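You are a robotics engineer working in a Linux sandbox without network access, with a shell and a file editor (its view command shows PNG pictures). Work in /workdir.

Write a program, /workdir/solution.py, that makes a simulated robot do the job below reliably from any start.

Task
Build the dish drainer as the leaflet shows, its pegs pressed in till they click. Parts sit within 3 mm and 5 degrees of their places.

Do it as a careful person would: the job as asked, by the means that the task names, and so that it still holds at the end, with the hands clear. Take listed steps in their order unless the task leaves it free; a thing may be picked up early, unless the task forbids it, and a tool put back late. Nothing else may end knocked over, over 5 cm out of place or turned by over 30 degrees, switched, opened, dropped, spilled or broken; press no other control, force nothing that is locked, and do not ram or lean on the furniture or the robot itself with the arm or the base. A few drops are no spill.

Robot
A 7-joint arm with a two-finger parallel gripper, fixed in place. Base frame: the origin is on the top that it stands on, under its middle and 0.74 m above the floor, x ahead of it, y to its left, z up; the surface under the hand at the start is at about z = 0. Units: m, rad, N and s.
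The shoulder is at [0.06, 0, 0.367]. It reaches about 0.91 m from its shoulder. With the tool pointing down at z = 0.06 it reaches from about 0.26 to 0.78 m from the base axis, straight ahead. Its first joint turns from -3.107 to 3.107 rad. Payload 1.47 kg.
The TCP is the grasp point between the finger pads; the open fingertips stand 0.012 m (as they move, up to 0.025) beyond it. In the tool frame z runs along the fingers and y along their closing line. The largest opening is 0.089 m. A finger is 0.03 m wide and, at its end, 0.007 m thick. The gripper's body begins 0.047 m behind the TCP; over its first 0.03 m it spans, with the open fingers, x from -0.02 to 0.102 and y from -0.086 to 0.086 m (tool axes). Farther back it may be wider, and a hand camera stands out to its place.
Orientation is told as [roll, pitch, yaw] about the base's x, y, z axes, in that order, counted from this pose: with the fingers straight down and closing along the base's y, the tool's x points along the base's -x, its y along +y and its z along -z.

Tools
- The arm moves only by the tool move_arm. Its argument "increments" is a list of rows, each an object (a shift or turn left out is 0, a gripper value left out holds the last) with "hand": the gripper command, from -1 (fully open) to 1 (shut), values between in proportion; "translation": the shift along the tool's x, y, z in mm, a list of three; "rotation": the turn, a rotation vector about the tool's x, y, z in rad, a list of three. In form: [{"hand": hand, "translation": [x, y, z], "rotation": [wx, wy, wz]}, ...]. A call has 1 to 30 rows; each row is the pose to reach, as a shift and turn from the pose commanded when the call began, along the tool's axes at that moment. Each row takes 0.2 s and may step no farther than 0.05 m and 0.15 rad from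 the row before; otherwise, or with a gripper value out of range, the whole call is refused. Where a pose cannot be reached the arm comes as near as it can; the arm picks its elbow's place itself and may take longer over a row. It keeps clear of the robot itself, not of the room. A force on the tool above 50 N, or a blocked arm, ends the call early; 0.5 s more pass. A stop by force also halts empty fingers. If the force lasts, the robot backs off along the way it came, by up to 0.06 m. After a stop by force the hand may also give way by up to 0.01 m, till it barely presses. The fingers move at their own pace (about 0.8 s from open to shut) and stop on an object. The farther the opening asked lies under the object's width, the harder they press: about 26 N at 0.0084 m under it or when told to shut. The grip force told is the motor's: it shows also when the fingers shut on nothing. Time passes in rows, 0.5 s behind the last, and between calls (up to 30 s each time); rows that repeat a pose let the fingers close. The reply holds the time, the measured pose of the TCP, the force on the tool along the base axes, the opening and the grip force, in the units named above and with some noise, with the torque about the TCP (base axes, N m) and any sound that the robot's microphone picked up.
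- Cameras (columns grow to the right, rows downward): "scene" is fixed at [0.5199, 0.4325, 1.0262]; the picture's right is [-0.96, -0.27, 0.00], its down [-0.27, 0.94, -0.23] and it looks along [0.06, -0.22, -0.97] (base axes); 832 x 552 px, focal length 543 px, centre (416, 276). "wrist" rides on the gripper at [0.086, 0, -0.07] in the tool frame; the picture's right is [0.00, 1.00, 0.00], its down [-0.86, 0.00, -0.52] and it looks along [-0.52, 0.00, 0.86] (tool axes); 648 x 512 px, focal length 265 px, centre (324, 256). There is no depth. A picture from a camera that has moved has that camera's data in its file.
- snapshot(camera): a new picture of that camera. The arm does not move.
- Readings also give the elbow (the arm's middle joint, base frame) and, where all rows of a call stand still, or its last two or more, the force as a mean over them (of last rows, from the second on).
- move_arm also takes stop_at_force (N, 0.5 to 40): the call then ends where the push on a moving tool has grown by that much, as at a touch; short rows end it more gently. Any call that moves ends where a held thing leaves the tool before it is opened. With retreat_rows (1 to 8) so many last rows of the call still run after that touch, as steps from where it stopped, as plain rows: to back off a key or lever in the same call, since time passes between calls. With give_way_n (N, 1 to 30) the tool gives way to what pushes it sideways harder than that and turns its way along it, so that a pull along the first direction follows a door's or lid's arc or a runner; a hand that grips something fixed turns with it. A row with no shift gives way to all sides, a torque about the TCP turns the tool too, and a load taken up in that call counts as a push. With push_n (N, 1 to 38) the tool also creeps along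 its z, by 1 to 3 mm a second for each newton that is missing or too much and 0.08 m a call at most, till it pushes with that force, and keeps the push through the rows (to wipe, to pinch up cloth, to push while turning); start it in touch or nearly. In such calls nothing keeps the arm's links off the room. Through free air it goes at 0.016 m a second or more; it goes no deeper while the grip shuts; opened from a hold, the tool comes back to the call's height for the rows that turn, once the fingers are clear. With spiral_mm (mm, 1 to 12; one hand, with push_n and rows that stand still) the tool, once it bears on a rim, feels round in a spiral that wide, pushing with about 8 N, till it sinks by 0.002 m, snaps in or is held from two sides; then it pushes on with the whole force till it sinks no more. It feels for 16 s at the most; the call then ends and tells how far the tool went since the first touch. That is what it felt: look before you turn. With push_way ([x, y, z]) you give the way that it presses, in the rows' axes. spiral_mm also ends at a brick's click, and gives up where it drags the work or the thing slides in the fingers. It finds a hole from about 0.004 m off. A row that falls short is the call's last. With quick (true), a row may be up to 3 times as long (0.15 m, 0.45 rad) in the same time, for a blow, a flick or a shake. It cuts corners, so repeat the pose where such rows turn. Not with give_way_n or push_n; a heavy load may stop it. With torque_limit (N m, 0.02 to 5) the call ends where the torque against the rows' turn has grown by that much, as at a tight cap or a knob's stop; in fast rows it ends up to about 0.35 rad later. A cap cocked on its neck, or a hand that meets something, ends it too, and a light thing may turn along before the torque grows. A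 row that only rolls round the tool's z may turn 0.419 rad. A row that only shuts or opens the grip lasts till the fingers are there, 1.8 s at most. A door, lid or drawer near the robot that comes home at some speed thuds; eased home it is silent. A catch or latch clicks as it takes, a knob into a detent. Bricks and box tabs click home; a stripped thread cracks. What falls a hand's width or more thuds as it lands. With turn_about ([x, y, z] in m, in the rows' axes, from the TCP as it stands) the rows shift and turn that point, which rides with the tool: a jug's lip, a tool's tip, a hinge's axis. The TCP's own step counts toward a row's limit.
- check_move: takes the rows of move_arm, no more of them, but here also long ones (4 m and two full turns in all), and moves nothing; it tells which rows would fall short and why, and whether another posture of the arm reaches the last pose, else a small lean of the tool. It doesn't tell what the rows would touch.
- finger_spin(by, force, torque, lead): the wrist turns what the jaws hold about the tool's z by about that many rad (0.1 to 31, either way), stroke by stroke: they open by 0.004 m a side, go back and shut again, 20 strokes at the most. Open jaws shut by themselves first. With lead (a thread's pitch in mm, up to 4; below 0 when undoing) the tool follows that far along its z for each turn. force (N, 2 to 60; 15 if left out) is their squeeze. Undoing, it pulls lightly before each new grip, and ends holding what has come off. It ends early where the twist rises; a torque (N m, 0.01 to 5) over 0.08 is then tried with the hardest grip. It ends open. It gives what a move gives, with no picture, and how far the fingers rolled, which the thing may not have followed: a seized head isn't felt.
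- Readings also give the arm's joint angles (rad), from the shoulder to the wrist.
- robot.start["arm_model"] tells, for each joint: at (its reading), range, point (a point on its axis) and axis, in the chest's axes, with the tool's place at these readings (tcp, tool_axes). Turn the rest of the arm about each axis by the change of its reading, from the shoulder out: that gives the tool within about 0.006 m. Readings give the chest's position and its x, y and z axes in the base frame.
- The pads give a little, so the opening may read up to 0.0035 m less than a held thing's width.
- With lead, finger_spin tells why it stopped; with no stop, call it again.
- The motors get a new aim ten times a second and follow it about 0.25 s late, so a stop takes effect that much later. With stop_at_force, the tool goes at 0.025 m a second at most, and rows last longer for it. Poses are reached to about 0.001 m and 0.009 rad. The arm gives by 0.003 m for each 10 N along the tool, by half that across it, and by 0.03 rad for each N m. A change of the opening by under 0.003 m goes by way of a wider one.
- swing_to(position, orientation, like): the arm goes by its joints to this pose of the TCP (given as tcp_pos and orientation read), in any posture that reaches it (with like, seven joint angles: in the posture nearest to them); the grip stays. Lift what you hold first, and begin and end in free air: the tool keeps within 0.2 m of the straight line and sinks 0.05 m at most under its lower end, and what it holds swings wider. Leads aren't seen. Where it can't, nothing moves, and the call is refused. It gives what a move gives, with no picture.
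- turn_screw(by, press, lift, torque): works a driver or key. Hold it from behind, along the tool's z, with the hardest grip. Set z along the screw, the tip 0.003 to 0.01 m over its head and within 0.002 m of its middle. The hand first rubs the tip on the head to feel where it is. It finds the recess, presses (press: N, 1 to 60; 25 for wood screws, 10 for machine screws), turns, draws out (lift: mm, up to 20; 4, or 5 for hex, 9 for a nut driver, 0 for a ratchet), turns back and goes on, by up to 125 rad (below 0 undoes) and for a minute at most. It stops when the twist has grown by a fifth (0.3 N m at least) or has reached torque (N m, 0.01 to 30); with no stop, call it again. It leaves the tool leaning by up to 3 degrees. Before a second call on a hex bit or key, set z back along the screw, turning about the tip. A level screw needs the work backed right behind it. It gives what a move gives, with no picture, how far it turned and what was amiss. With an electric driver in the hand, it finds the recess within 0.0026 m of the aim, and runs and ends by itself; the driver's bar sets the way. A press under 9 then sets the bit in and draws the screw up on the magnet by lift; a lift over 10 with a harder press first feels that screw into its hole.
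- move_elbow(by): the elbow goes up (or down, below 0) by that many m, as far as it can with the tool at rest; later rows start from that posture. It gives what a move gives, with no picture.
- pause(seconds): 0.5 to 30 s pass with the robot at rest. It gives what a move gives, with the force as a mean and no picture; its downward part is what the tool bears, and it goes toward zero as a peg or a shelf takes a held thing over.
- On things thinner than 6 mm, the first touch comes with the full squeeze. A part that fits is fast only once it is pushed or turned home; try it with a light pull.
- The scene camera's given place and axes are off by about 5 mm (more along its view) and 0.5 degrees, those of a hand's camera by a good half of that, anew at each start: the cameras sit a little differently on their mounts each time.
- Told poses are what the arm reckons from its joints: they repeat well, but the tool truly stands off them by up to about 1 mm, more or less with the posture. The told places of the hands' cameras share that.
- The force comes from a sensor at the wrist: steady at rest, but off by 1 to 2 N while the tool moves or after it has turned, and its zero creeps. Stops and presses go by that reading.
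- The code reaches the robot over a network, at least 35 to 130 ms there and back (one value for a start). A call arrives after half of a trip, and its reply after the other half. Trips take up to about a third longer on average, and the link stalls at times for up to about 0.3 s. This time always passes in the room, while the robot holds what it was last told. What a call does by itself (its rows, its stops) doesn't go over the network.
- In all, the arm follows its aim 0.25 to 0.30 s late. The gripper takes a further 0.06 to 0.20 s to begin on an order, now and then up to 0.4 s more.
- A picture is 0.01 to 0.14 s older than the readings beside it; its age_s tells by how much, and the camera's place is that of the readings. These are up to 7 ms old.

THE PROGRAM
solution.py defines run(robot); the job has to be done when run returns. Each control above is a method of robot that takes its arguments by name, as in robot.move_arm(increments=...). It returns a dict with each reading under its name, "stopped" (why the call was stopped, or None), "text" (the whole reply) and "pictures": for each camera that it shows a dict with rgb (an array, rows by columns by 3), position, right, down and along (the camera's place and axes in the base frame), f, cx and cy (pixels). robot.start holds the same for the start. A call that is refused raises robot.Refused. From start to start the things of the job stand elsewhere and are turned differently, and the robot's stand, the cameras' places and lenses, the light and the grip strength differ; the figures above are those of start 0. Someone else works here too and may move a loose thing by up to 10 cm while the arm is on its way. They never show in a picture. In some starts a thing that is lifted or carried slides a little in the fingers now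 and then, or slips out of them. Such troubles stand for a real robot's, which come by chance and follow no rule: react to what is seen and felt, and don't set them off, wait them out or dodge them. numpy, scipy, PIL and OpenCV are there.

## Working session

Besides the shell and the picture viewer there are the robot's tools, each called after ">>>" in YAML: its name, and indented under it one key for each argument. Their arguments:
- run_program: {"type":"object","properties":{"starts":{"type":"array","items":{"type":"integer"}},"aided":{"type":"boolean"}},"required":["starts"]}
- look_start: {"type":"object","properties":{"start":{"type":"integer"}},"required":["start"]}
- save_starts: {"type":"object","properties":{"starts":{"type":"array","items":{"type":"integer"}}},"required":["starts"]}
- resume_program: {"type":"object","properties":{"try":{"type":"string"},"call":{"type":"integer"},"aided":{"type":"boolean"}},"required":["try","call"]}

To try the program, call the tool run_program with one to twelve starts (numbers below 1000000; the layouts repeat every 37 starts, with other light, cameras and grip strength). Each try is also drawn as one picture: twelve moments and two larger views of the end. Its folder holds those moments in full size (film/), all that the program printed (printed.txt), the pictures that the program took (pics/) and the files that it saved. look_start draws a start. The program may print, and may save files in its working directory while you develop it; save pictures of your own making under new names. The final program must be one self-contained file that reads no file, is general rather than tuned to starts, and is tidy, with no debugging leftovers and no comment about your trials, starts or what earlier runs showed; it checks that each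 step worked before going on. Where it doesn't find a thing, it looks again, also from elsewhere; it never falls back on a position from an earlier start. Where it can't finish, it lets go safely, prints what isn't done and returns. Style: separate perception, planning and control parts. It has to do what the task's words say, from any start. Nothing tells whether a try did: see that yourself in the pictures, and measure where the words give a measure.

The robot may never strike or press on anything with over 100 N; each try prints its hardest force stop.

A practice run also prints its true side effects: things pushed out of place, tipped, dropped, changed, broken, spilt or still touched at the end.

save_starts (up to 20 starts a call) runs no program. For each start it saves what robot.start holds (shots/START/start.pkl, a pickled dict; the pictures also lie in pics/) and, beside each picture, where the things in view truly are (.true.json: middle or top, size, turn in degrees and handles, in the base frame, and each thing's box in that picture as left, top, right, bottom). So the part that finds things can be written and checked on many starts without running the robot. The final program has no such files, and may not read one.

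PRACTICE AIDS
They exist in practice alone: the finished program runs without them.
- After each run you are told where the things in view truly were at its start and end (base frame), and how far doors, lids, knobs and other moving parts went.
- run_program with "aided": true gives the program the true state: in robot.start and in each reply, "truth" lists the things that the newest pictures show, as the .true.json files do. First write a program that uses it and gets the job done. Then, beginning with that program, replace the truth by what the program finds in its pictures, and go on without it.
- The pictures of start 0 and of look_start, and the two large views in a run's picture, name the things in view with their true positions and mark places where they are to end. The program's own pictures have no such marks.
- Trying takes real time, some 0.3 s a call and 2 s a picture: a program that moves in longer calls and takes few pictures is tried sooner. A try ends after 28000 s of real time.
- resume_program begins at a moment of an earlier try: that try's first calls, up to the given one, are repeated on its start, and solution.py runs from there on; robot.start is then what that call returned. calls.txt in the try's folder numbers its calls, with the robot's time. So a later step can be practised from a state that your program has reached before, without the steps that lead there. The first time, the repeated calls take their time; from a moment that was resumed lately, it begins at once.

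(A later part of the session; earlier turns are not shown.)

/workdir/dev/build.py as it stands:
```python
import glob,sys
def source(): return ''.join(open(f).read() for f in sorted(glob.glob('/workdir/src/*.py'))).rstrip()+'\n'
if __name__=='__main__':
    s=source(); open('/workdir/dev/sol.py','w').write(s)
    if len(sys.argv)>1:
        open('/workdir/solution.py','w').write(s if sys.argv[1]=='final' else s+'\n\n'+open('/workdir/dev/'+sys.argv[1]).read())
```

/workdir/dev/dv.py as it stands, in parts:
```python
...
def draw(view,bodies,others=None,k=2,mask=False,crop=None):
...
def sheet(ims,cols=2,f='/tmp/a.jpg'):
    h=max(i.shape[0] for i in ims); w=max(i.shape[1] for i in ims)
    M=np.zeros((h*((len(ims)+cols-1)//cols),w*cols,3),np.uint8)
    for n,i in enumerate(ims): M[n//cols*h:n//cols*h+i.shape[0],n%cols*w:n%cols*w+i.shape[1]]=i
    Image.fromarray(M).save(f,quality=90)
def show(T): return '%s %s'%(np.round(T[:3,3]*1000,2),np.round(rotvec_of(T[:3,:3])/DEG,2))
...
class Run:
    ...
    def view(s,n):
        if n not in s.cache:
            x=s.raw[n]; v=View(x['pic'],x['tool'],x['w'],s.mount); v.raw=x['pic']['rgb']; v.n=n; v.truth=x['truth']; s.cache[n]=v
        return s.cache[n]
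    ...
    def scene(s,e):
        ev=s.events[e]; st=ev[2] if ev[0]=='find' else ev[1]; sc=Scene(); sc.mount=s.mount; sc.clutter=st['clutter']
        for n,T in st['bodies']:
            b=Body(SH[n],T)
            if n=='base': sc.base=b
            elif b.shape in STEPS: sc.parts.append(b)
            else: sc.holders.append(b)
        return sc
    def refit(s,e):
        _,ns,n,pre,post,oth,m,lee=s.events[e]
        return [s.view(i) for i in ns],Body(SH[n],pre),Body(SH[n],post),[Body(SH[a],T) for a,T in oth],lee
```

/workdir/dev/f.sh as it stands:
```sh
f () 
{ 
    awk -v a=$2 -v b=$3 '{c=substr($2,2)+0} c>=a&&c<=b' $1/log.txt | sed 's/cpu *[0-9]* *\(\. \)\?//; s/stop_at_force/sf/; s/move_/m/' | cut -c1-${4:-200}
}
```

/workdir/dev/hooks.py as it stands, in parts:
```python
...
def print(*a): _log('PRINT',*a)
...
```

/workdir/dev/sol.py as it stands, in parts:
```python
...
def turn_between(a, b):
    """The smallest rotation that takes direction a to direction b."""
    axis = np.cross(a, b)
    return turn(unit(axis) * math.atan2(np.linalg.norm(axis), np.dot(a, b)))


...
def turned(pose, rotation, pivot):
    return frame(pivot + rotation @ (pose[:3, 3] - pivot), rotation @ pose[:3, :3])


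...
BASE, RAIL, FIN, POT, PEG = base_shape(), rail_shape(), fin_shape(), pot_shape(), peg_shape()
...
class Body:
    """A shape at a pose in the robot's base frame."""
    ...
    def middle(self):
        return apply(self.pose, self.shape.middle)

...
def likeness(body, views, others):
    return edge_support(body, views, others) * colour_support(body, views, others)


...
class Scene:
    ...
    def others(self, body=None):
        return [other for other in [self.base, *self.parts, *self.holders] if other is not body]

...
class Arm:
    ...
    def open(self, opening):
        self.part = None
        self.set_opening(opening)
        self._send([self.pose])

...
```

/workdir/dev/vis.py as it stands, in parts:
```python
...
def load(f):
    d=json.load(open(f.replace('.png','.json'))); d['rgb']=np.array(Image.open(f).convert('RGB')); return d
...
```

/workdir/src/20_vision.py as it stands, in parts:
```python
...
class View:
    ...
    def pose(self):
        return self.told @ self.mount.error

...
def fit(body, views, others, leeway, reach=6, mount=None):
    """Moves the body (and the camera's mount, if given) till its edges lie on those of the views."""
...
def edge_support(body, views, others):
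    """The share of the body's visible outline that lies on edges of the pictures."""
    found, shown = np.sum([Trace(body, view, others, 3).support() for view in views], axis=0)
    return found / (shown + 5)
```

```bash
cd /workdir/runs; cat 010*/log.txt | grep -E "^\s*[0-9.]+ c[0-9]+ cpu *[0-9]+ +\." | sed -E 's/.*q3 -?[0-9.]+//' | sed -E 's/[0-9]+(\.[0-9]+)?/N/g' | sort | uniq -c | sort -rn | head -30 | cut -c1-260; . ../dev/f.sh; f 010_start0 160 180 200
```

```text
   3806 
    103  stopped in row N: FORCE
     42  heard: snap
      8  the tool went since the first touch: [-N, -N, -N] stopped in row N: it sank and bears again, or is held from two sides
      6  the tool went since the first touch: [N, N, -N] heard: snap stopped in row N: it sank and bears again, or is held from two sides
      6  the tool went since the first touch: [N, -N, -N]
      5  the tool went since the first touch: [N, N, -N]
      5  the tool went since the first touch: [-N, -N, -N]
      4  stopped in row N: the held thing left the tool
      3  out of reach, approached as far as the arm can: row N (row N: the arm is stretched; short by N m and N rad)
      2  the tool went since the first touch: [-N, N, -N] stopped in row N: it sank and bears again, or is held from two sides
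      1  the tool went since the first touch: [N, N, N]
      1  the tool went since the first touch: [N, -N, N]
      1  the tool went since the first touch: [-N, N, -N] heard: snap stopped in row N: it sank and bears again, or is held from two sides
      1  the tool went since the first touch: [-N, -N, N]
      1  the tool went since the first touch: [-N, -N, -N] heard: snap stopped in row N: it sank and bears again, or is held from two sides
      1  out of reach, approached as far as the arm can: row N (row N: the arm would meet the robot's body; short by N m and N rad)
232.6 c160 base 0.71 [529.4, 130.5, 22.3] [0.0, 0.0, -0.0]
232.6 c160 REFIT e33 check_placed pot 0.81 d [-0.8, 0.3, -0.1] [-0.4, -0.3, 1.5] err [-1.9, -0.9, -1.4] tilt 0.5/0
232.6 c160 PLAN e34 peg [430.0, 282.0, 53.0] hold [0.0, 0.0, 85.0] depth 44 cant 0 open 32 pick (210, [0.0, -0.0]) place (195, [0.0, 0.0])
235.4 c161 m 1  [0.4427, 0.141, 0.1691] F [0.0, 0.2, 0.0] w 0.0317 0.0 q3 0.007
236.7 c162 swing 0  [0.4297, 0.2821, 0.1691] F [0.5, 0.4, 0.4] w 0.0317 0.1 q3 0.031
237.4 c163 m 1  [0.4288, 0.2821, 0.1553] F [0.0, 0.2, 0.4] w 0.0317 0.0 q3 0.033
237.4 c164 REFIT e35 take peg 0.68 d [0.1, 0.2, 0.1] [0.2, 0.2, -0.0] err [-0.3, 0.4, -1.4] tilt 0.4/0
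238.7 c165 m 2  [0.43, 0.2821, 0.1426] F [0.2, 0.1, 0.3] w 0.0317 0.2 q3 0.037
241.5 c166 m 11 {'sf': 10} [0.4296, 0.2821, 0.092] F [0.3, 0.0, 0.1] w 0.0317 0.1 q3 0.035
242.7 c167 m 1  [0.4297, 0.2821, 0.0922] F [0.2, 0.0, 0.5] w 0.0157 26.0 q3 0.035
244.5 c168 m 6 {'sf': 35} [0.4298, 0.2817, 0.1199] F [0.0, 0.0, -0.3] w 0.0157 25.7 q3 0.035
247.3 c169 m 10  [0.6449, 0.2037, 0.1375] F [-0.1, 0.2, -0.5] w 0.0157 25.4 q3 -0.082
247.3 c170 REFIT e36 measure_in_hand peg 0.76 d [-0.2, -0.2, -0.7] [-0.3, -0.2, 0.0] err [-0.2, 0.5, -1.6] tilt 0.4/0
247.3 c170 base 0.65 [529.0, 130.3, 22.5] [0.0, 0.0, -0.1]
249.6 c171 m 7 {'sf': 8} [0.6465, 0.2042, 0.1118] F [-0.8, -0.9, 7.2] w 0.0157 25.6 q3 -0.072
250.6 c172 m 2 {'sf': 20} [0.6478, 0.2049, 0.1069] F [-0.7, -0.9, 12.7] w 0.0157 25.7 q3 -0.07 heard: snap
250.6 c172 INSERT peg [2.7, 0.8, -1.2] clicked
252.2 c173 m 1  [0.6473, 0.2049, 0.1068] F [0.0, 0.1, 0.0] w 0.028 0.1 q3 -0.07
253.6 c174 m 4  [0.644, 0.2034, 0.1582] F [-0.2, 0.5, -0.6] w 0.028 0.1 q3 -0.073
253.6 c174 PRINT pegs: the arm fell short of its aim
254.8 c175 m 1  [0.6436, 0.2033, 0.1591] F [0.1, 0.2, -0.1] w 0.04 0.1 q3 -0.073
257.0 c176 m 8 {'sf': 25} [0.6441, 0.2035, 0.1991] F [0.1, -0.1, 0.1] w 0.04 0.0 q3 -0.075
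258.5 c177 m 1  [0.6439, 0.2037, 0.2124] F [0.0, 0.0, -0.1] w 0.0888 0.0 q3 -0.075
260.3 c178 swing 0  [0.7486, 0.1521, 0.2122] F [0.3, 0.2, 0.1] w 0.0888 0.0 q3 -0.01
263.1 c180 swing 0  [0.7387, 0.1615, 0.2121] F [0.6, -1.4, 1.1] w 0.0888 0.0 q3 0.009
```

```bash
cd /workdir/runs; . ../dev/f.sh; for s in 0 1 2 3 5 7 8 24 27; do grep -B2 -A2 "spiral" 010_start$s/log.txt | sed 's/cpu *[0-9]* *\(\. \)\?//; s/stop_at_force/sf/; s/move_/m/; s/q3 [-0-9.]*//; s/the tool went since the first touch//; s/stopped in row//' | grep -E "sf': 8|spiral|INSERT" | cut -c7-150 | sed "s/^/$s /"; done | head -70
```

```text
1 c182 m 4 {'sf': 8} [0.4133, 0.0469, 0.0969] F [0.7, -1.3, -0.2] w 0.0573 27.8   3: FORCE
1 c183 m 8 {'push_n': 10, 'spiral_mm': 4} [0.4108, 0.0455, 0.0976] F [2.2, 0.7, 5.7] w 0.0573 27.0  : [-0.003, -0.0015, 0.0008]
1 c183 INSERT pot [-1.7, -2.0, 10.7] 
1 c188 m 4 {'sf': 8} [0.4152, 0.0431, 0.0962] F [0.8, -1.4, 0.2] w 0.0573 26.8   4: FORCE
1 c189 m 8 {'push_n': 10, 'spiral_mm': 4} [0.4164, 0.041, 0.0954] F [-1.1, 1.2, 6.1] w 0.0568 26.8  : [0.001, -0.0023, -0.0007]
1 c189 INSERT pot [2.0, -2.4, 6.0] 
1 c194 m 4 {'sf': 8} [0.4143, 0.0428, 0.0959] F [0.6, -2.4, 0.2] w 0.0568 26.6   4: FORCE
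1 c195 m 8 {'push_n': 10, 'spiral_mm': 4} [0.4151, 0.0367, 0.0944] F [1.6, 3.6, 8.7] w 0.0568 26.9  : [0.0005, -0.0062, -0.0015]
1 c195 INSERT pot [1.4, -6.2, 5.9] 
3 c54 m 4 {'sf': 8} [0.5356, 0.0387, 0.0631] F [-0.5, -0.6, 0.7] w 0.022 28.3   4: FORCE
3 c55 m 8 {'push_n': 10, 'spiral_mm': 4} [0.5343, 0.0386, 0.0533] F [0.9, -0.1, -0.7] w 0.022 27.6  : [-0.0013, -0.0003, -0.0098]  8: it sank and 
3 c55 INSERT rail [-0.8, -0.4, -0.1] 
5 c36 m 4 {'sf': 8} [0.5707, -0.0411, 0.0631] F [0.9, -1.1, 0.4] w 0.022 20.6   4: FORCE
5 c37 m 8 {'push_n': 10, 'spiral_mm': 4} [0.5662, -0.0427, 0.0501] F [0.4, -3.2, 9.6] w 0.022 20.7  : [-0.0037, -0.0015, -0.0035]
5 c37 INSERT rail [-3.7, -1.7, -3.4] 
5 c74 m 4 {'sf': 8} [0.5345, 0.0379, 0.0619] F [-0.3, -0.3, -0.8] w 0.022 21.0   4: FORCE
5 c75 m 8 {'push_n': 10, 'spiral_mm': 4} [0.535, 0.0369, 0.05] F [-8.7, 8.3, 11.1] w 0.022 21.2  : [0.0005, -0.0012, -0.0029]
5 c75 INSERT rail [0.6, -1.6, -3.5] 
5 c91 m 5 {'sf': 8} [0.501, -0.002, 0.1138] F [-0.1, 0.0, 0.3] w 0.0061 19.9   3: FORCE
5 c92 m 8 {'push_n': 10, 'spiral_mm': 4} [0.4975, -0.0021, 0.0981] F [0.0, -0.7, 1.3] w 0.0061 20.2  : [-0.0038, -0.0001, -0.0159]  8: it sank and
5 c92 INSERT fin [-2.3, -0.1, 0.5] 
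5 c260 m 5 {'sf': 8} [0.6384, 0.1038, 0.1144] F [1.1, -0.2, 0.9] w 0.0152 21.3   5: FORCE
5 c261 m 8 {'push_n': 10, 'spiral_mm': 4} [0.6363, 0.1018, 0.1109] F [2.2, 0.0, 6.3] w 0.0152 21.1  : [-0.0015, -0.0013, -0.0034]
5 c262 INSERT peg [3.1, 0.0, -0.2] 
5 c299 m 5 {'sf': 8} [0.4075, 0.1047, 0.108] F [0.0, -0.4, 0.2] w 0.0152 21.0   5: FORCE
5 c300 m 8 {'push_n': 10, 'spiral_mm': 4} [0.4074, 0.1048, 0.0958] F [-0.1, 0.0, -0.5] w 0.0152 20.7  : [-0.0015, -0.0004, -0.0119]  8: it sank an
5 c300 INSERT peg [0.8, -0.2, -0.4] 
5 c362 m 5 {'sf': 8} [0.5821, 0.1037, 0.1209] F [0.0, 0.1, -0.1] w 0.0156 21.0   5: FORCE
5 c363 m 8 {'push_n': 10, 'spiral_mm': 4} [0.5826, 0.1042, 0.1069] F [-0.2, 0.2, 1.0] w 0.0152 20.4  : [0.001, 0.0005, -0.0055] heard: snap  8: it
5 c363 INSERT peg [1.7, 0.7, -0.6] clicked
5 c427 m 5 {'sf': 8} [0.4598, 0.1031, 0.1115] F [-0.3, 0.0, -0.2] w 0.0152 21.0   4: FORCE
5 c428 m 8 {'push_n': 10, 'spiral_mm': 4} [0.4605, 0.1027, 0.0984] F [0.0, 0.4, 0.9] w 0.0152 20.3  : [-0.0002, -0.0004, -0.006] heard: snap  8: i
5 c428 INSERT peg [0.8, -0.3, -1.4] clicked
7 c53 m 4 {'sf': 8} [0.5712, 0.0384, 0.0661] F [-2.0, -0.2, 0.8] w 0.0219 25.0   4: FORCE
7 c54 m 8 {'push_n': 10, 'spiral_mm': 4} [0.57, 0.038, 0.0553] F [-0.1, 0.2, -0.1] w 0.0219 24.6  : [-0.001, -0.0004, -0.0105]  8: it sank and bea
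7 c54 INSERT rail [-0.6, -1.2, -0.7] 
7 c373 m 5 {'sf': 8} [0.5826, 0.1037, 0.1228] F [0.7, -0.3, 0.1] w 0.0151 24.7   5: FORCE
7 c374 m 8 {'push_n': 10, 'spiral_mm': 4} [0.5817, 0.1046, 0.1094] F [0.0, -0.4, 0.7] w 0.0151 24.8  : [-0.0001, 0.0013, -0.0056] heard: snap  8: 
7 c374 INSERT peg [-0.1, 0.8, -2.0] clicked
7 c461 m 5 {'sf': 8} [0.4088, 0.1044, 0.1209] F [0.2, 0.0, -0.3] w 0.0151 24.7   5: FORCE
7 c462 m 8 {'push_n': 10, 'spiral_mm': 4} [0.4103, 0.1043, 0.1084] F [0.5, 0.4, 0.3] w 0.0151 25.2  : [0.002, 0.0002, -0.0047] heard: snap  8: it 
7 c462 INSERT peg [2.8, 0.3, -0.9] clicked
8 c319 m 5 {'sf': 8} [0.4153, 0.1547, 0.1211] F [0.0, 0.2, -0.2] w 0.0156 28.2   4: FORCE
8 c320 m 8 {'push_n': 10, 'spiral_mm': 4} [0.416, 0.155, 0.1081] F [0.1, -0.1, 1.2] w 0.0156 27.9  : [0.0007, 0.0003, -0.0055] heard: snap  8: it 
8 c320 INSERT peg [1.6, 0.7, -0.4] clicked
24 c460 m 5 {'sf': 8} [0.4681, 0.0547, 0.1207] F [0.7, 0.2, 0.4] w 0.0156 22.6   4: FORCE
24 c461 m 8 {'push_n': 10, 'spiral_mm': 4} [0.4694, 0.0547, 0.1072] F [0.4, 0.2, 0.9] w 0.0156 22.6  : [0.0013, 0.0004, -0.0058] heard: snap  8: it
24 c461 INSERT peg [2.1, 0.0, -0.9] clicked
24 c478 m 5 {'sf': 8} [0.4107, 0.0548, 0.1094] F [-0.2, 0.1, 0.3] w 0.0156 23.1   4: FORCE
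24 c479 m 8 {'push_n': 10, 'spiral_mm': 4} [0.4112, 0.0557, 0.0964] F [0.7, 0.0, 1.3] w 0.0156 22.8  : [0.0004, 0.0006, -0.0058] heard: snap  8: it
24 c479 INSERT peg [0.3, 0.2, -1.2] clicked
27 c53 m 4 {'sf': 8} [0.5192, 0.0877, 0.0605] F [-0.4, -0.3, -0.4] w 0.022 21.5   4: FORCE
27 c54 m 8 {'push_n': 10, 'spiral_mm': 4} [0.5167, 0.0858, 0.0491] F [9.0, 1.0, 3.3] w 0.022 20.7  : [-0.0022, -0.0019, -0.0023]
27 c54 INSERT rail [-1.7, -1.6, -1.0] 
27 c205 m 4 {'sf': 8} [0.4184, 0.0411, 0.1025] F [-1.2, -0.4, 0.2] w 0.0572 21.4   4: FORCE
27 c206 m 8 {'push_n': 10, 'spiral_mm': 4} [0.4172, 0.0393, 0.0952] F [-0.2, 0.0, 0.5] w 0.0572 20.5  : [-0.001, -0.0013, -0.007]  8: it sank and b
27 c206 INSERT pot [-1.5, -1.0, 0.7] 
```

```bash
cd /workdir; cat > /tmp/l.py <<'E'
import json,glob,collections
names=collections.Counter()
for s in range(37):
    T=json.load(open(glob.glob(f'/workdir/shots/{s}/pics/*scene.true.json')[0]))
    T=T if isinstance(T,list) else T.get('things',T)
    b=[t for t in T if t['name']=='drainer base'][0]['centre']
    l=[t for t in T if 'leaflet' in t['name']]
    for t in T: names[t['name']]+=1
    if s==0: print(l)
    print(s,b[1],[(round(t['centre'][0],3),round(t['centre'][1]-b[1],3),t['yaw']) for t in l],end=' | ' if s%3!=2 else '\n')
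print(names)
E
python3 /tmp/l.py
```

```text
[{'name': 'dish drainer leaflet', 'centre': [0.487, -0.188, 0.133], 'size': [0.42, 0.193, 0.265], 'yaw': 167.0, 'tilt': 0, 'foot_top_z': [0.0, 0.265], 'box': [399, 0, 648, 197]}]
0 0.13 [(0.487, -0.318, 167.0)] | Traceback (most recent call last):
  File "/tmp/l.py", line 6, in <module>
    b=[t for t in T if t['name']=='drainer base'][0]['centre']
      ~~~~~~~~~~~~~~~~~~~~~~~~~~~~~~~~~~~~~~~~~~~^^^
IndexError: list index out of range
```

```bash
cd /workdir/runs; . ../dev/f.sh; f 010_start1 170 200 170
```

```text
237.4 c170 base 0.61 [530.2, 80.0, 21.1] [0.0, 0.0, 0.0]
237.4 c170 REFIT e33 check_placed fin 0.82 d [0.1, -1.1, -0.1] [0.3, -0.2, -0.1] err [0.3, -0.1, -1.9] tilt 0.4/0
237.4 c170 PLAN e34 pot [198.0, 55.0, 54.0] hold [-0.0, -0.0, 73.0] depth 44 cant 0 open 82 pick (195, [-9.0, 31.0]) place (135, [23.0, 23.0])
240.8 c171 m 1  [0.6891, 0.0505, 0.1682] F [-0.1, 0.0, 0.1] w 0.0821 0.1 q3 0.023
243.3 c172 swing 0  [0.2295, 0.064, 0.1684] F [-0.1, -0.3, 0.1] w 0.0821 0.0 q3 0.056
244.1 c173 m 1  [0.2311, 0.0637, 0.1326] F [0.2, -0.6, 0.1] w 0.0821 0.1 q3 0.056
244.1 c174 REFIT e35 take pot 0.74 d [-1.7, -0.1, -0.2] [0.0, -0.0, -0.9] err [-1.5, 0.1, -2.1] tilt 0.5/0
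245.4 c175 m 2  [0.2226, 0.0624, 0.1217] F [-0.2, -0.4, 0.1] w 0.0821 0.0 q3 0.061
248.2 c176 m 11 {'sf': 10} [0.1961, 0.0552, 0.08] F [0.2, 0.1, 0.1] w 0.0821 0.0 q3 0.066
249.8 c177 m 1  [0.1957, 0.0551, 0.08] F [0.0, 0.0, 0.2] w 0.0573 27.5 q3 0.066
251.6 c178 m 6 {'sf': 35} [0.1961, 0.055, 0.1079] F [-0.2, 0.0, -0.4] w 0.0573 27.2 q3 0.068
255.3 c179 m 15  [0.4197, 0.0404, 0.1191] F [-0.2, -0.2, -0.3] w 0.0573 27.8 q3 -0.157
255.3 c180 REFIT e36 measure_in_hand pot 0.65 d [5.0, -5.1, 7.5] [-1.8, 5.5, 0.4] err [4.0, -3.1, 5.5] tilt 6.0/0
255.3 c180 base 0.59 [529.5, 80.9, 21.7] [0.0, 0.0, -0.0]
256.9 c181 m 3  [0.4128, 0.0478, 0.1011] F [0.0, -0.7, -0.2] w 0.0573 27.8 q3 -0.143
258.1 c182 m 4 {'sf': 8} [0.4133, 0.0469, 0.0969] F [0.7, -1.3, -0.2] w 0.0573 27.8 q3 -0.141 stopped in row 3: FORCE
275.2 c183 m 8 {'push_n': 10, 'spiral_mm': 4} [0.4108, 0.0455, 0.0976] F [2.2, 0.7, 5.7] w 0.0573 27.0 q3 -0.133 the tool went since the first touch: [-0.003, -0.0015, 0.
275.2 c183 INSERT pot [-1.7, -2.0, 10.7] 
276.6 c184 m 4 {'sf': 35} [0.4081, 0.044, 0.1126] F [0.2, -0.1, -0.3] w 0.0573 26.8 q3 -0.145
278.2 c185 m 5  [0.4129, 0.0478, 0.1106] F [0.0, 0.1, -0.3] w 0.0573 27.2 q3 -0.138
278.2 c186 REFIT e37 measure_in_hand pot 0.72 d [-0.7, 0.5, -1.8] [1.0, -4.0, 0.0] err [2.0, -2.4, 4.1] tilt 4.3/10
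278.2 c186 base 0.55 [529.3, 79.0, 21.7] [0.0, 0.0, 0.3]
279.3 c187 m 1  [0.4145, 0.0438, 0.1035] F [0.1, 0.1, -0.5] w 0.0573 26.8 q3 -0.14
280.7 c188 m 4 {'sf': 8} [0.4152, 0.0431, 0.0962] F [0.8, -1.4, 0.2] w 0.0573 26.8 q3 -0.136 stopped in row 4: FORCE
297.9 c189 m 8 {'push_n': 10, 'spiral_mm': 4} [0.4164, 0.041, 0.0954] F [-1.1, 1.2, 6.1] w 0.0568 26.8 q3 -0.129 the tool went since the first touch: [0.001, -0.0023, -0.
297.9 c189 INSERT pot [2.0, -2.4, 6.0] 
299.3 c190 m 4 {'sf': 35} [0.4171, 0.0394, 0.1108] F [0.1, 0.1, -0.4] w 0.0568 26.6 q3 -0.138
300.5 c191 m 3  [0.415, 0.0439, 0.113] F [0.0, -0.1, -0.5] w 0.0568 26.8 q3 -0.136
300.5 c192 REFIT e38 measure_in_hand pot 0.69 d [0.1, -0.6, 0.4] [-0.3, 1.0, 0.2] err [3.1, -2.9, 3.3] tilt 0.9/4
300.5 c192 base 0.59 [528.9, 78.2, 21.3] [0.0, 0.0, 0.4]
301.8 c193 m 2  [0.4137, 0.0429, 0.103] F [0.2, -0.1, 0.4] w 0.0568 26.9 q3 -0.133
303.1 c194 m 4 {'sf': 8} [0.4143, 0.0428, 0.0959] F [0.6, -2.4, 0.2] w 0.0568 26.6 q3 -0.129 stopped in row 4: FORCE
320.3 c195 m 8 {'push_n': 10, 'spiral_mm': 4} [0.4151, 0.0367, 0.0944] F [1.6, 3.6, 8.7] w 0.0568 26.9 q3 -0.124 the tool went since the first touch: [0.0005, -0.0062, -0
320.3 c195 INSERT pot [1.4, -6.2, 5.9] 
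321.7 c196 m 4 {'sf': 35} [0.4132, 0.0343, 0.1088] F [0.2, 0.1, -0.4] w 0.0568 26.8 q3 -0.136
321.7 c196 PRINT pots: the pot doesn't go in
323.0 c197 m 16 {'sf': 6} [0.4149, 0.0354, 0.1016] F [0.9, 0.6, 0.5] w 0.0568 27.0 q3 -0.131 stopped in row 4: FORCE
324.2 c198 m 1  [0.4131, 0.0344, 0.1017] F [-0.1, -0.1, 0.1] w 0.0692 0.1 q3 -0.131
326.4 c199 m 8 {'sf': 25} [0.4273, 0.0202, 0.1365] F [-0.1, -0.1, -0.1] w 0.0692 0.0 q3 -0.159
327.6 c200 m 2  [0.4274, 0.0206, 0.2109] F [0.1, 0.3, -0.2] w 0.0888 0.1 q3 -0.175
```

```bash
cd /workdir/dev; cat > /tmp/a.py <<'E'
from dv import *
R=Run('010_start1')
V,pre,post,oth,lee=R.refit(36)
b=Body(pre.shape,pre.pose); fit(b,V,oth,lee,5)
for x in (pre,b,post): print(likeness(x,V,oth),edge_support(x,V,oth),show(x.pose))
sheet([draw(V[0],[pre],oth,mask=True,crop=(100,60,550,460)),draw(V[0],[post],oth,crop=(100,60,550,460))])
E
cp /tmp/a.py t.py; ./py t.py; cat > /tmp/l.py <<'E'
import json,glob,collections
for s in range(37):
    T=sum([json.load(open(f)) for f in glob.glob(f'/workdir/shots/{s}/pics/*.true.json')],[])
    b=[t for t in T if t['name']=='drainer base' or 'board' in t['name']]
    by=b[0]['centre'][1]-(0.035 if 'board' in b[0]['name'] else 0) if b else 9
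    l=[t for t in T if 'leaflet' in t['name']][:1]
    print(s,round(by,2),[(round(t['centre'][0],3),round(t['centre'][1]-by,3),t['yaw']) for t in l],end=' | ' if s%4!=3 else '\n')
E
python3 /tmp/l.py
```

```text
0.36082970498767786 0.36772454011483097 [419.92  40.18  45.49] [  0.06   0.24 -59.67]
0.6030268783310891 0.614549684923403 [419.81  39.87  45.64] [ -0.25  -1.36 -59.39]
0.6451337884941127 0.6582997841776661 [421.31  38.23  53.23] [  1.27   6.16 -59.26]Traceback (most recent call last):
  File "/tmp/l.py", line 3, in <module>
    T=sum([json.load(open(f)) for f in glob.glob(f'/workdir/shots/{s}/pics/*.true.json')],[])
TypeError: can only concatenate list (not "dict") to list
```

View /tmp/a.jpg

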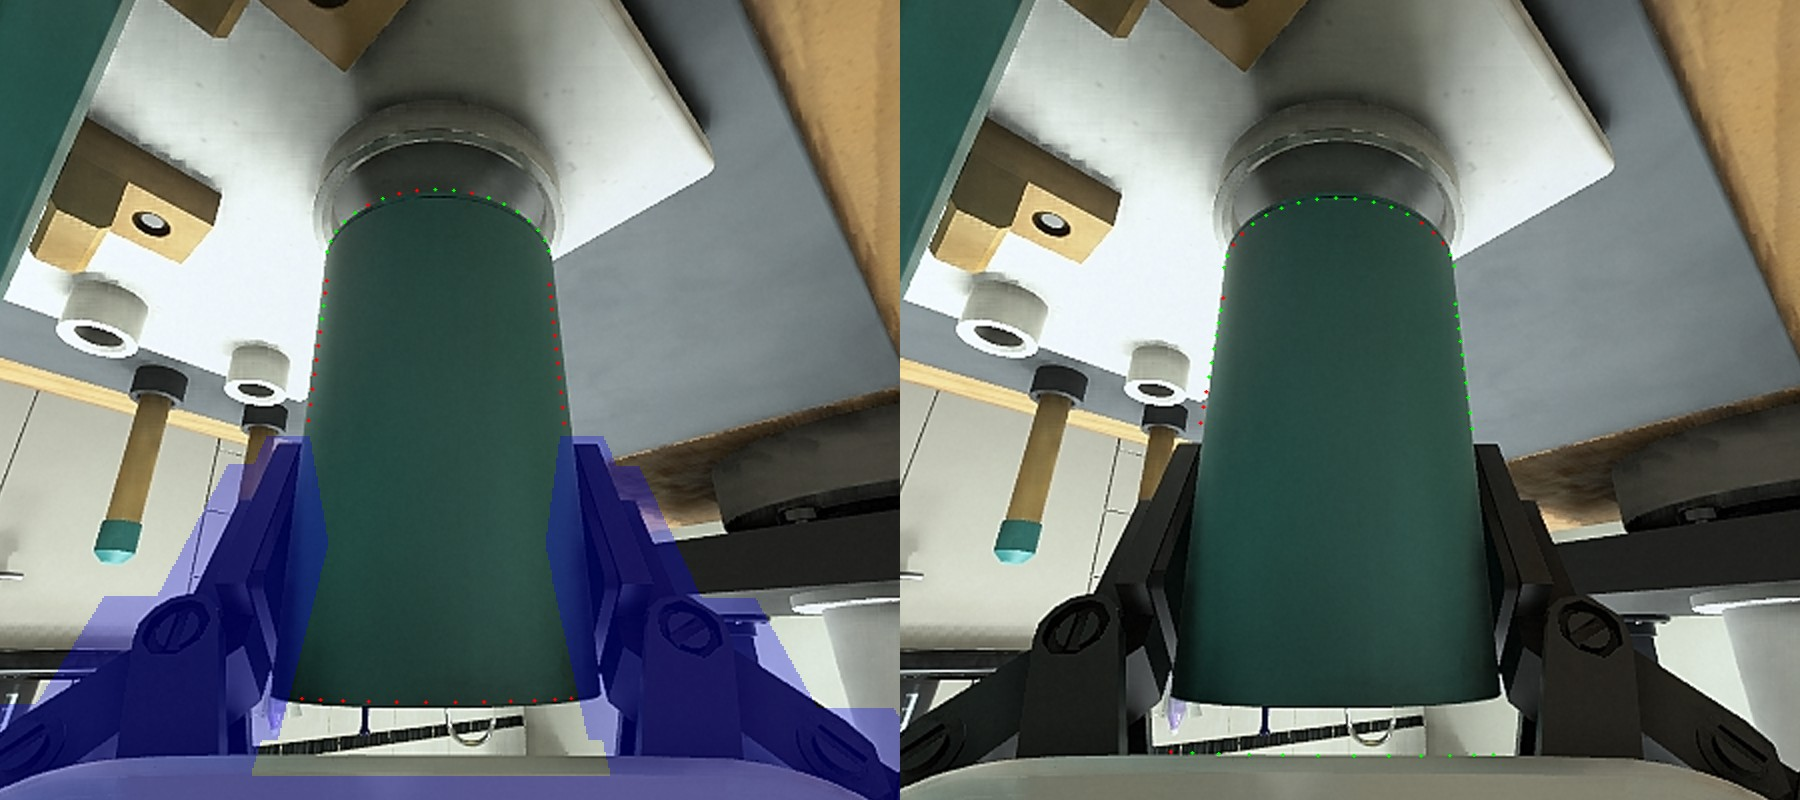

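```bash
cd /workdir; cat > /tmp/l.py <<'E'
import json,glob,collections
for s in range(37):
    T=[]
    for f in glob.glob(f'/workdir/shots/{s}/pics/*.true.json'):
        j=json.load(open(f)); T+=j if isinstance(j,list) else [v for v in j.values() if isinstance(v,list)][0]
    b=[t for t in T if t['name']=='drainer base' or 'board' in t['name']]
    by=b[0]['centre'][1]-(0.035 if 'board' in b[0]['name'] else 0) if b else 9
    l=[t for t in T if 'leaflet' in t['name']][:1]
    print(s,round(by,2),[(round(t['centre'][0],3),round(t['centre'][1]-by,3),t['yaw']) for t in l],end=' | ' if s%4!=3 else '\n')
E
python3 /tmp/l.py; ls runs/010_start22/film | head -20
```

```text
0 0.13 [(0.487, -0.318, 167.0)] | 1 9 [] | 2 -0.02 [] | 3 0.03 [(0.542, -0.261, 172.0)]
4 0.03 [] | 5 0.03 [(0.528, -0.303, 179.0)] | 6 9 [] | 7 0.03 [(0.531, -0.302, 177.0)]
8 0.08 [] | 9 0.03 [(0.537, -0.308, -165.0)] | 10 0.03 [] | 11 0.03 [(0.655, -0.26, 178.0)]
12 -0.02 [] | 13 -0.02 [(0.53, -0.285, 179.0)] | 14 0.08 [(0.49, -0.252, 178.0)] | 15 0.08 [(0.53, -0.32, 180.0)]
16 0.03 [] | 17 0.03 [] | 18 0.03 [(0.525, -0.295, 177.0)] | 19 -0.02 [(0.539, -0.286, -169.0)]
20 0.03 [] | 21 0.03 [(0.614, -0.311, -179.0)] | 22 0.13 [(0.438, -0.288, -172.0)] | 23 0.03 [(0.528, -0.288, -178.0)]
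24 -0.02 [] | 25 0.08 [(0.599, -0.259, 179.0)] | 26 0.03 [] | 27 0.08 [(0.43, -0.31, -169.0)]
28 0.08 [(0.578, -0.284, -170.0)] | 29 0.03 [] | 30 0.03 [(0.473, -0.247, -179.0)] | 31 0.03 []
32 9 [] | 33 0.03 [] | 34 9 [] | 35 0.03 [(0.523, -0.253, 178.0)]
36 0.03 [] | 00_0s.png
01_25s.png
02_65s.png
03_89s.png
04_117s.png
05_150s.png
06_197s.png
07_248s.png
08_311s.png
09_384s.png
10_475s.png
11_571s.png
```

View /workdir/runs/010_start22/film.png

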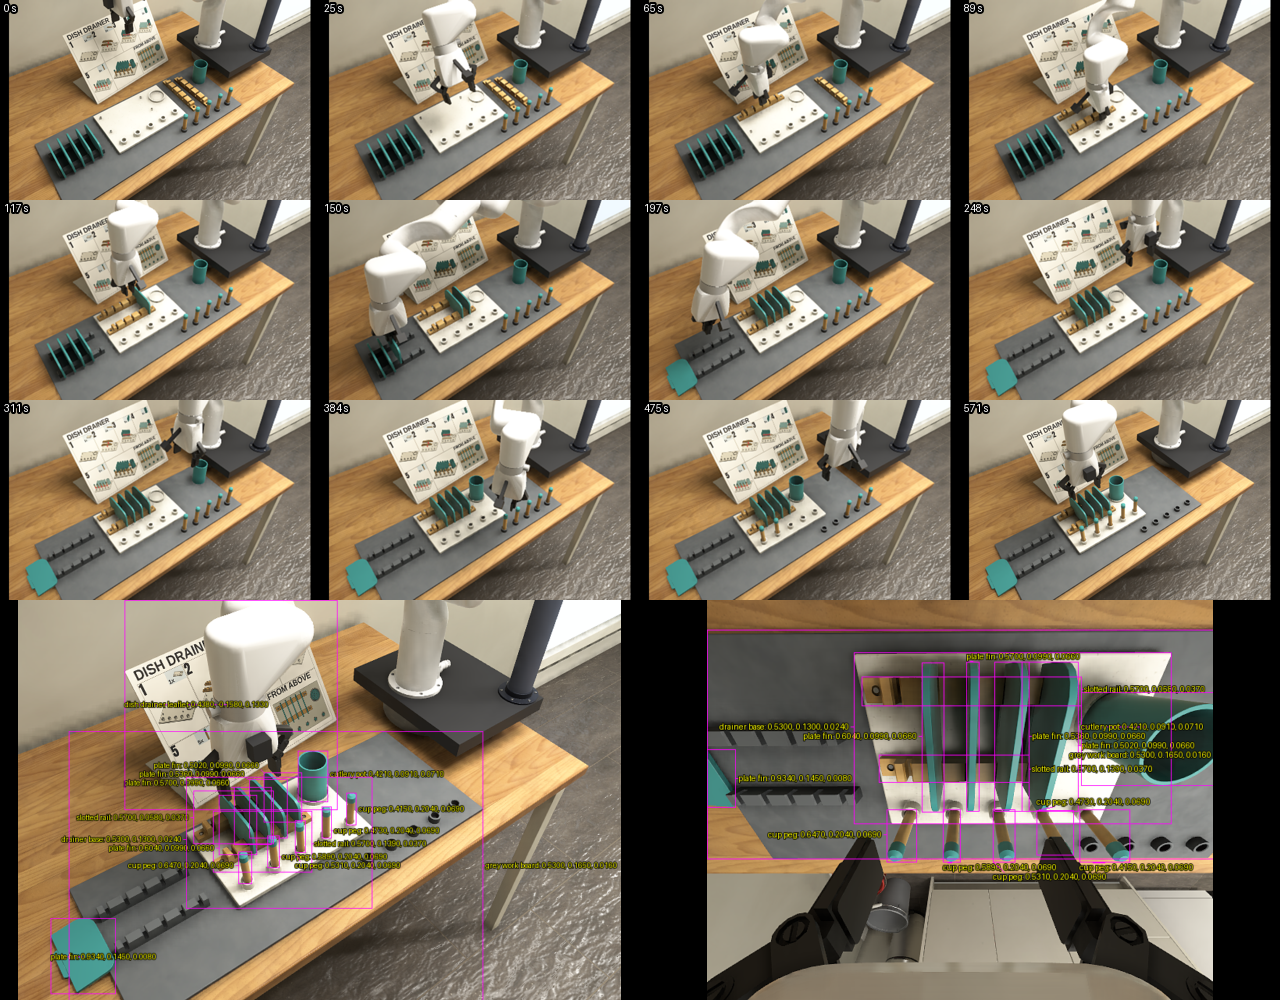

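```bash
cd /workdir/runs; grep -B4 "robot's body" 010*/log.txt | sed 's/cpu *[0-9]* *\(\. \)\?//; s/stop_at_force/sf/; s/move_/m/' | cut -c1-220; cd ../dev; cat > t.py <<'E'
from dv import *
R=Run('010_start1')
ev=R.events[1]; V=[R.view(n) for n in ev[1]]; sc=R.scene(1)
f=sorted([p for p in sc.parts if p.shape is FIN],key=lambda p:p.middle[0])
for p in f:
    oth=sc.others(p); print(show(p.pose),round(likeness(p,V,oth),2),end=' -> ')
    b=Body(FIN,turned(p.pose,turn_between(p.pose[:3,2],Z),p.pose[:3,3])); fit(b,V,oth,sc.LOOSE,4); print(show(b.pose),round(likeness(b,V,oth),2))
sheet([draw(V[1],f,sc.others(),crop=(100,60,550,400)),draw(V[2],f,sc.others(),crop=(100,60,550,400))])
E
./py t.py
```

```text
010_start6/log.txt-953.6 c453 swing 0  [0.206, 0.0702, 0.2037] F [-0.4, 0.3, 0.0] w 0.0816 0.1 q3 0.0
010_start6/log.txt-954.6 c454 m 2  [0.2063, 0.0689, 0.1331] F [-0.2, 0.5, -0.2] w 0.0816 0.0 q3 -0.003
010_start6/log.txt-954.6 c455 REFIT e72 take pot 0.66 d [0.0, 0.8, 0.6] [-0.1, 0.2, -1.9] err [-0.5, -0.1, -0.5] tilt 0.9/0
010_start6/log.txt-955.9 c456 m 2  [0.2005, 0.0679, 0.1235] F [0.3, 0.2, -0.1] w 0.0816 0.1 q3 0.005
010_start6/log.txt:958.7 c457 m 11 {'sf': 10} [0.1806, 0.0555, 0.0861] F [-0.1, -0.2, 0.2] w 0.0816 0.1 q3 0.0 out of reach, approached as far as the arm can: row 11 (row 11: the arm would meet the robot's body; short by
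[734.47  95.37  15.49] [ 0.03 -0.34  0.08] 0.77 -> [734.45  95.34  15.5 ] [ 0.01 -0.32  0.09] 0.77
[768.38  95.52  15.47] [ 0.08 -0.14  0.07] 0.78 -> [768.38  95.48  15.47] [ 0.06 -0.14  0.06] 0.78
[802.82  95.46  14.95] [-0.03 -0.48  0.14] 0.8 -> [802.82  95.46  14.95] [-0.03 -0.48  0.14] 0.8
[841.2   95.42  16.48] [-1.03 -4.22 -0.19] 0.79 -> [841.73  95.31  16.39] [-0.3   0.22  0.  ] 0.51
[870.21  95.46  16.51] [-0.13 -0.27 -0.  ] 0.86 -> [870.21  95.46  16.51] [-0.13 -0.27 -0.  ] 0.86
```

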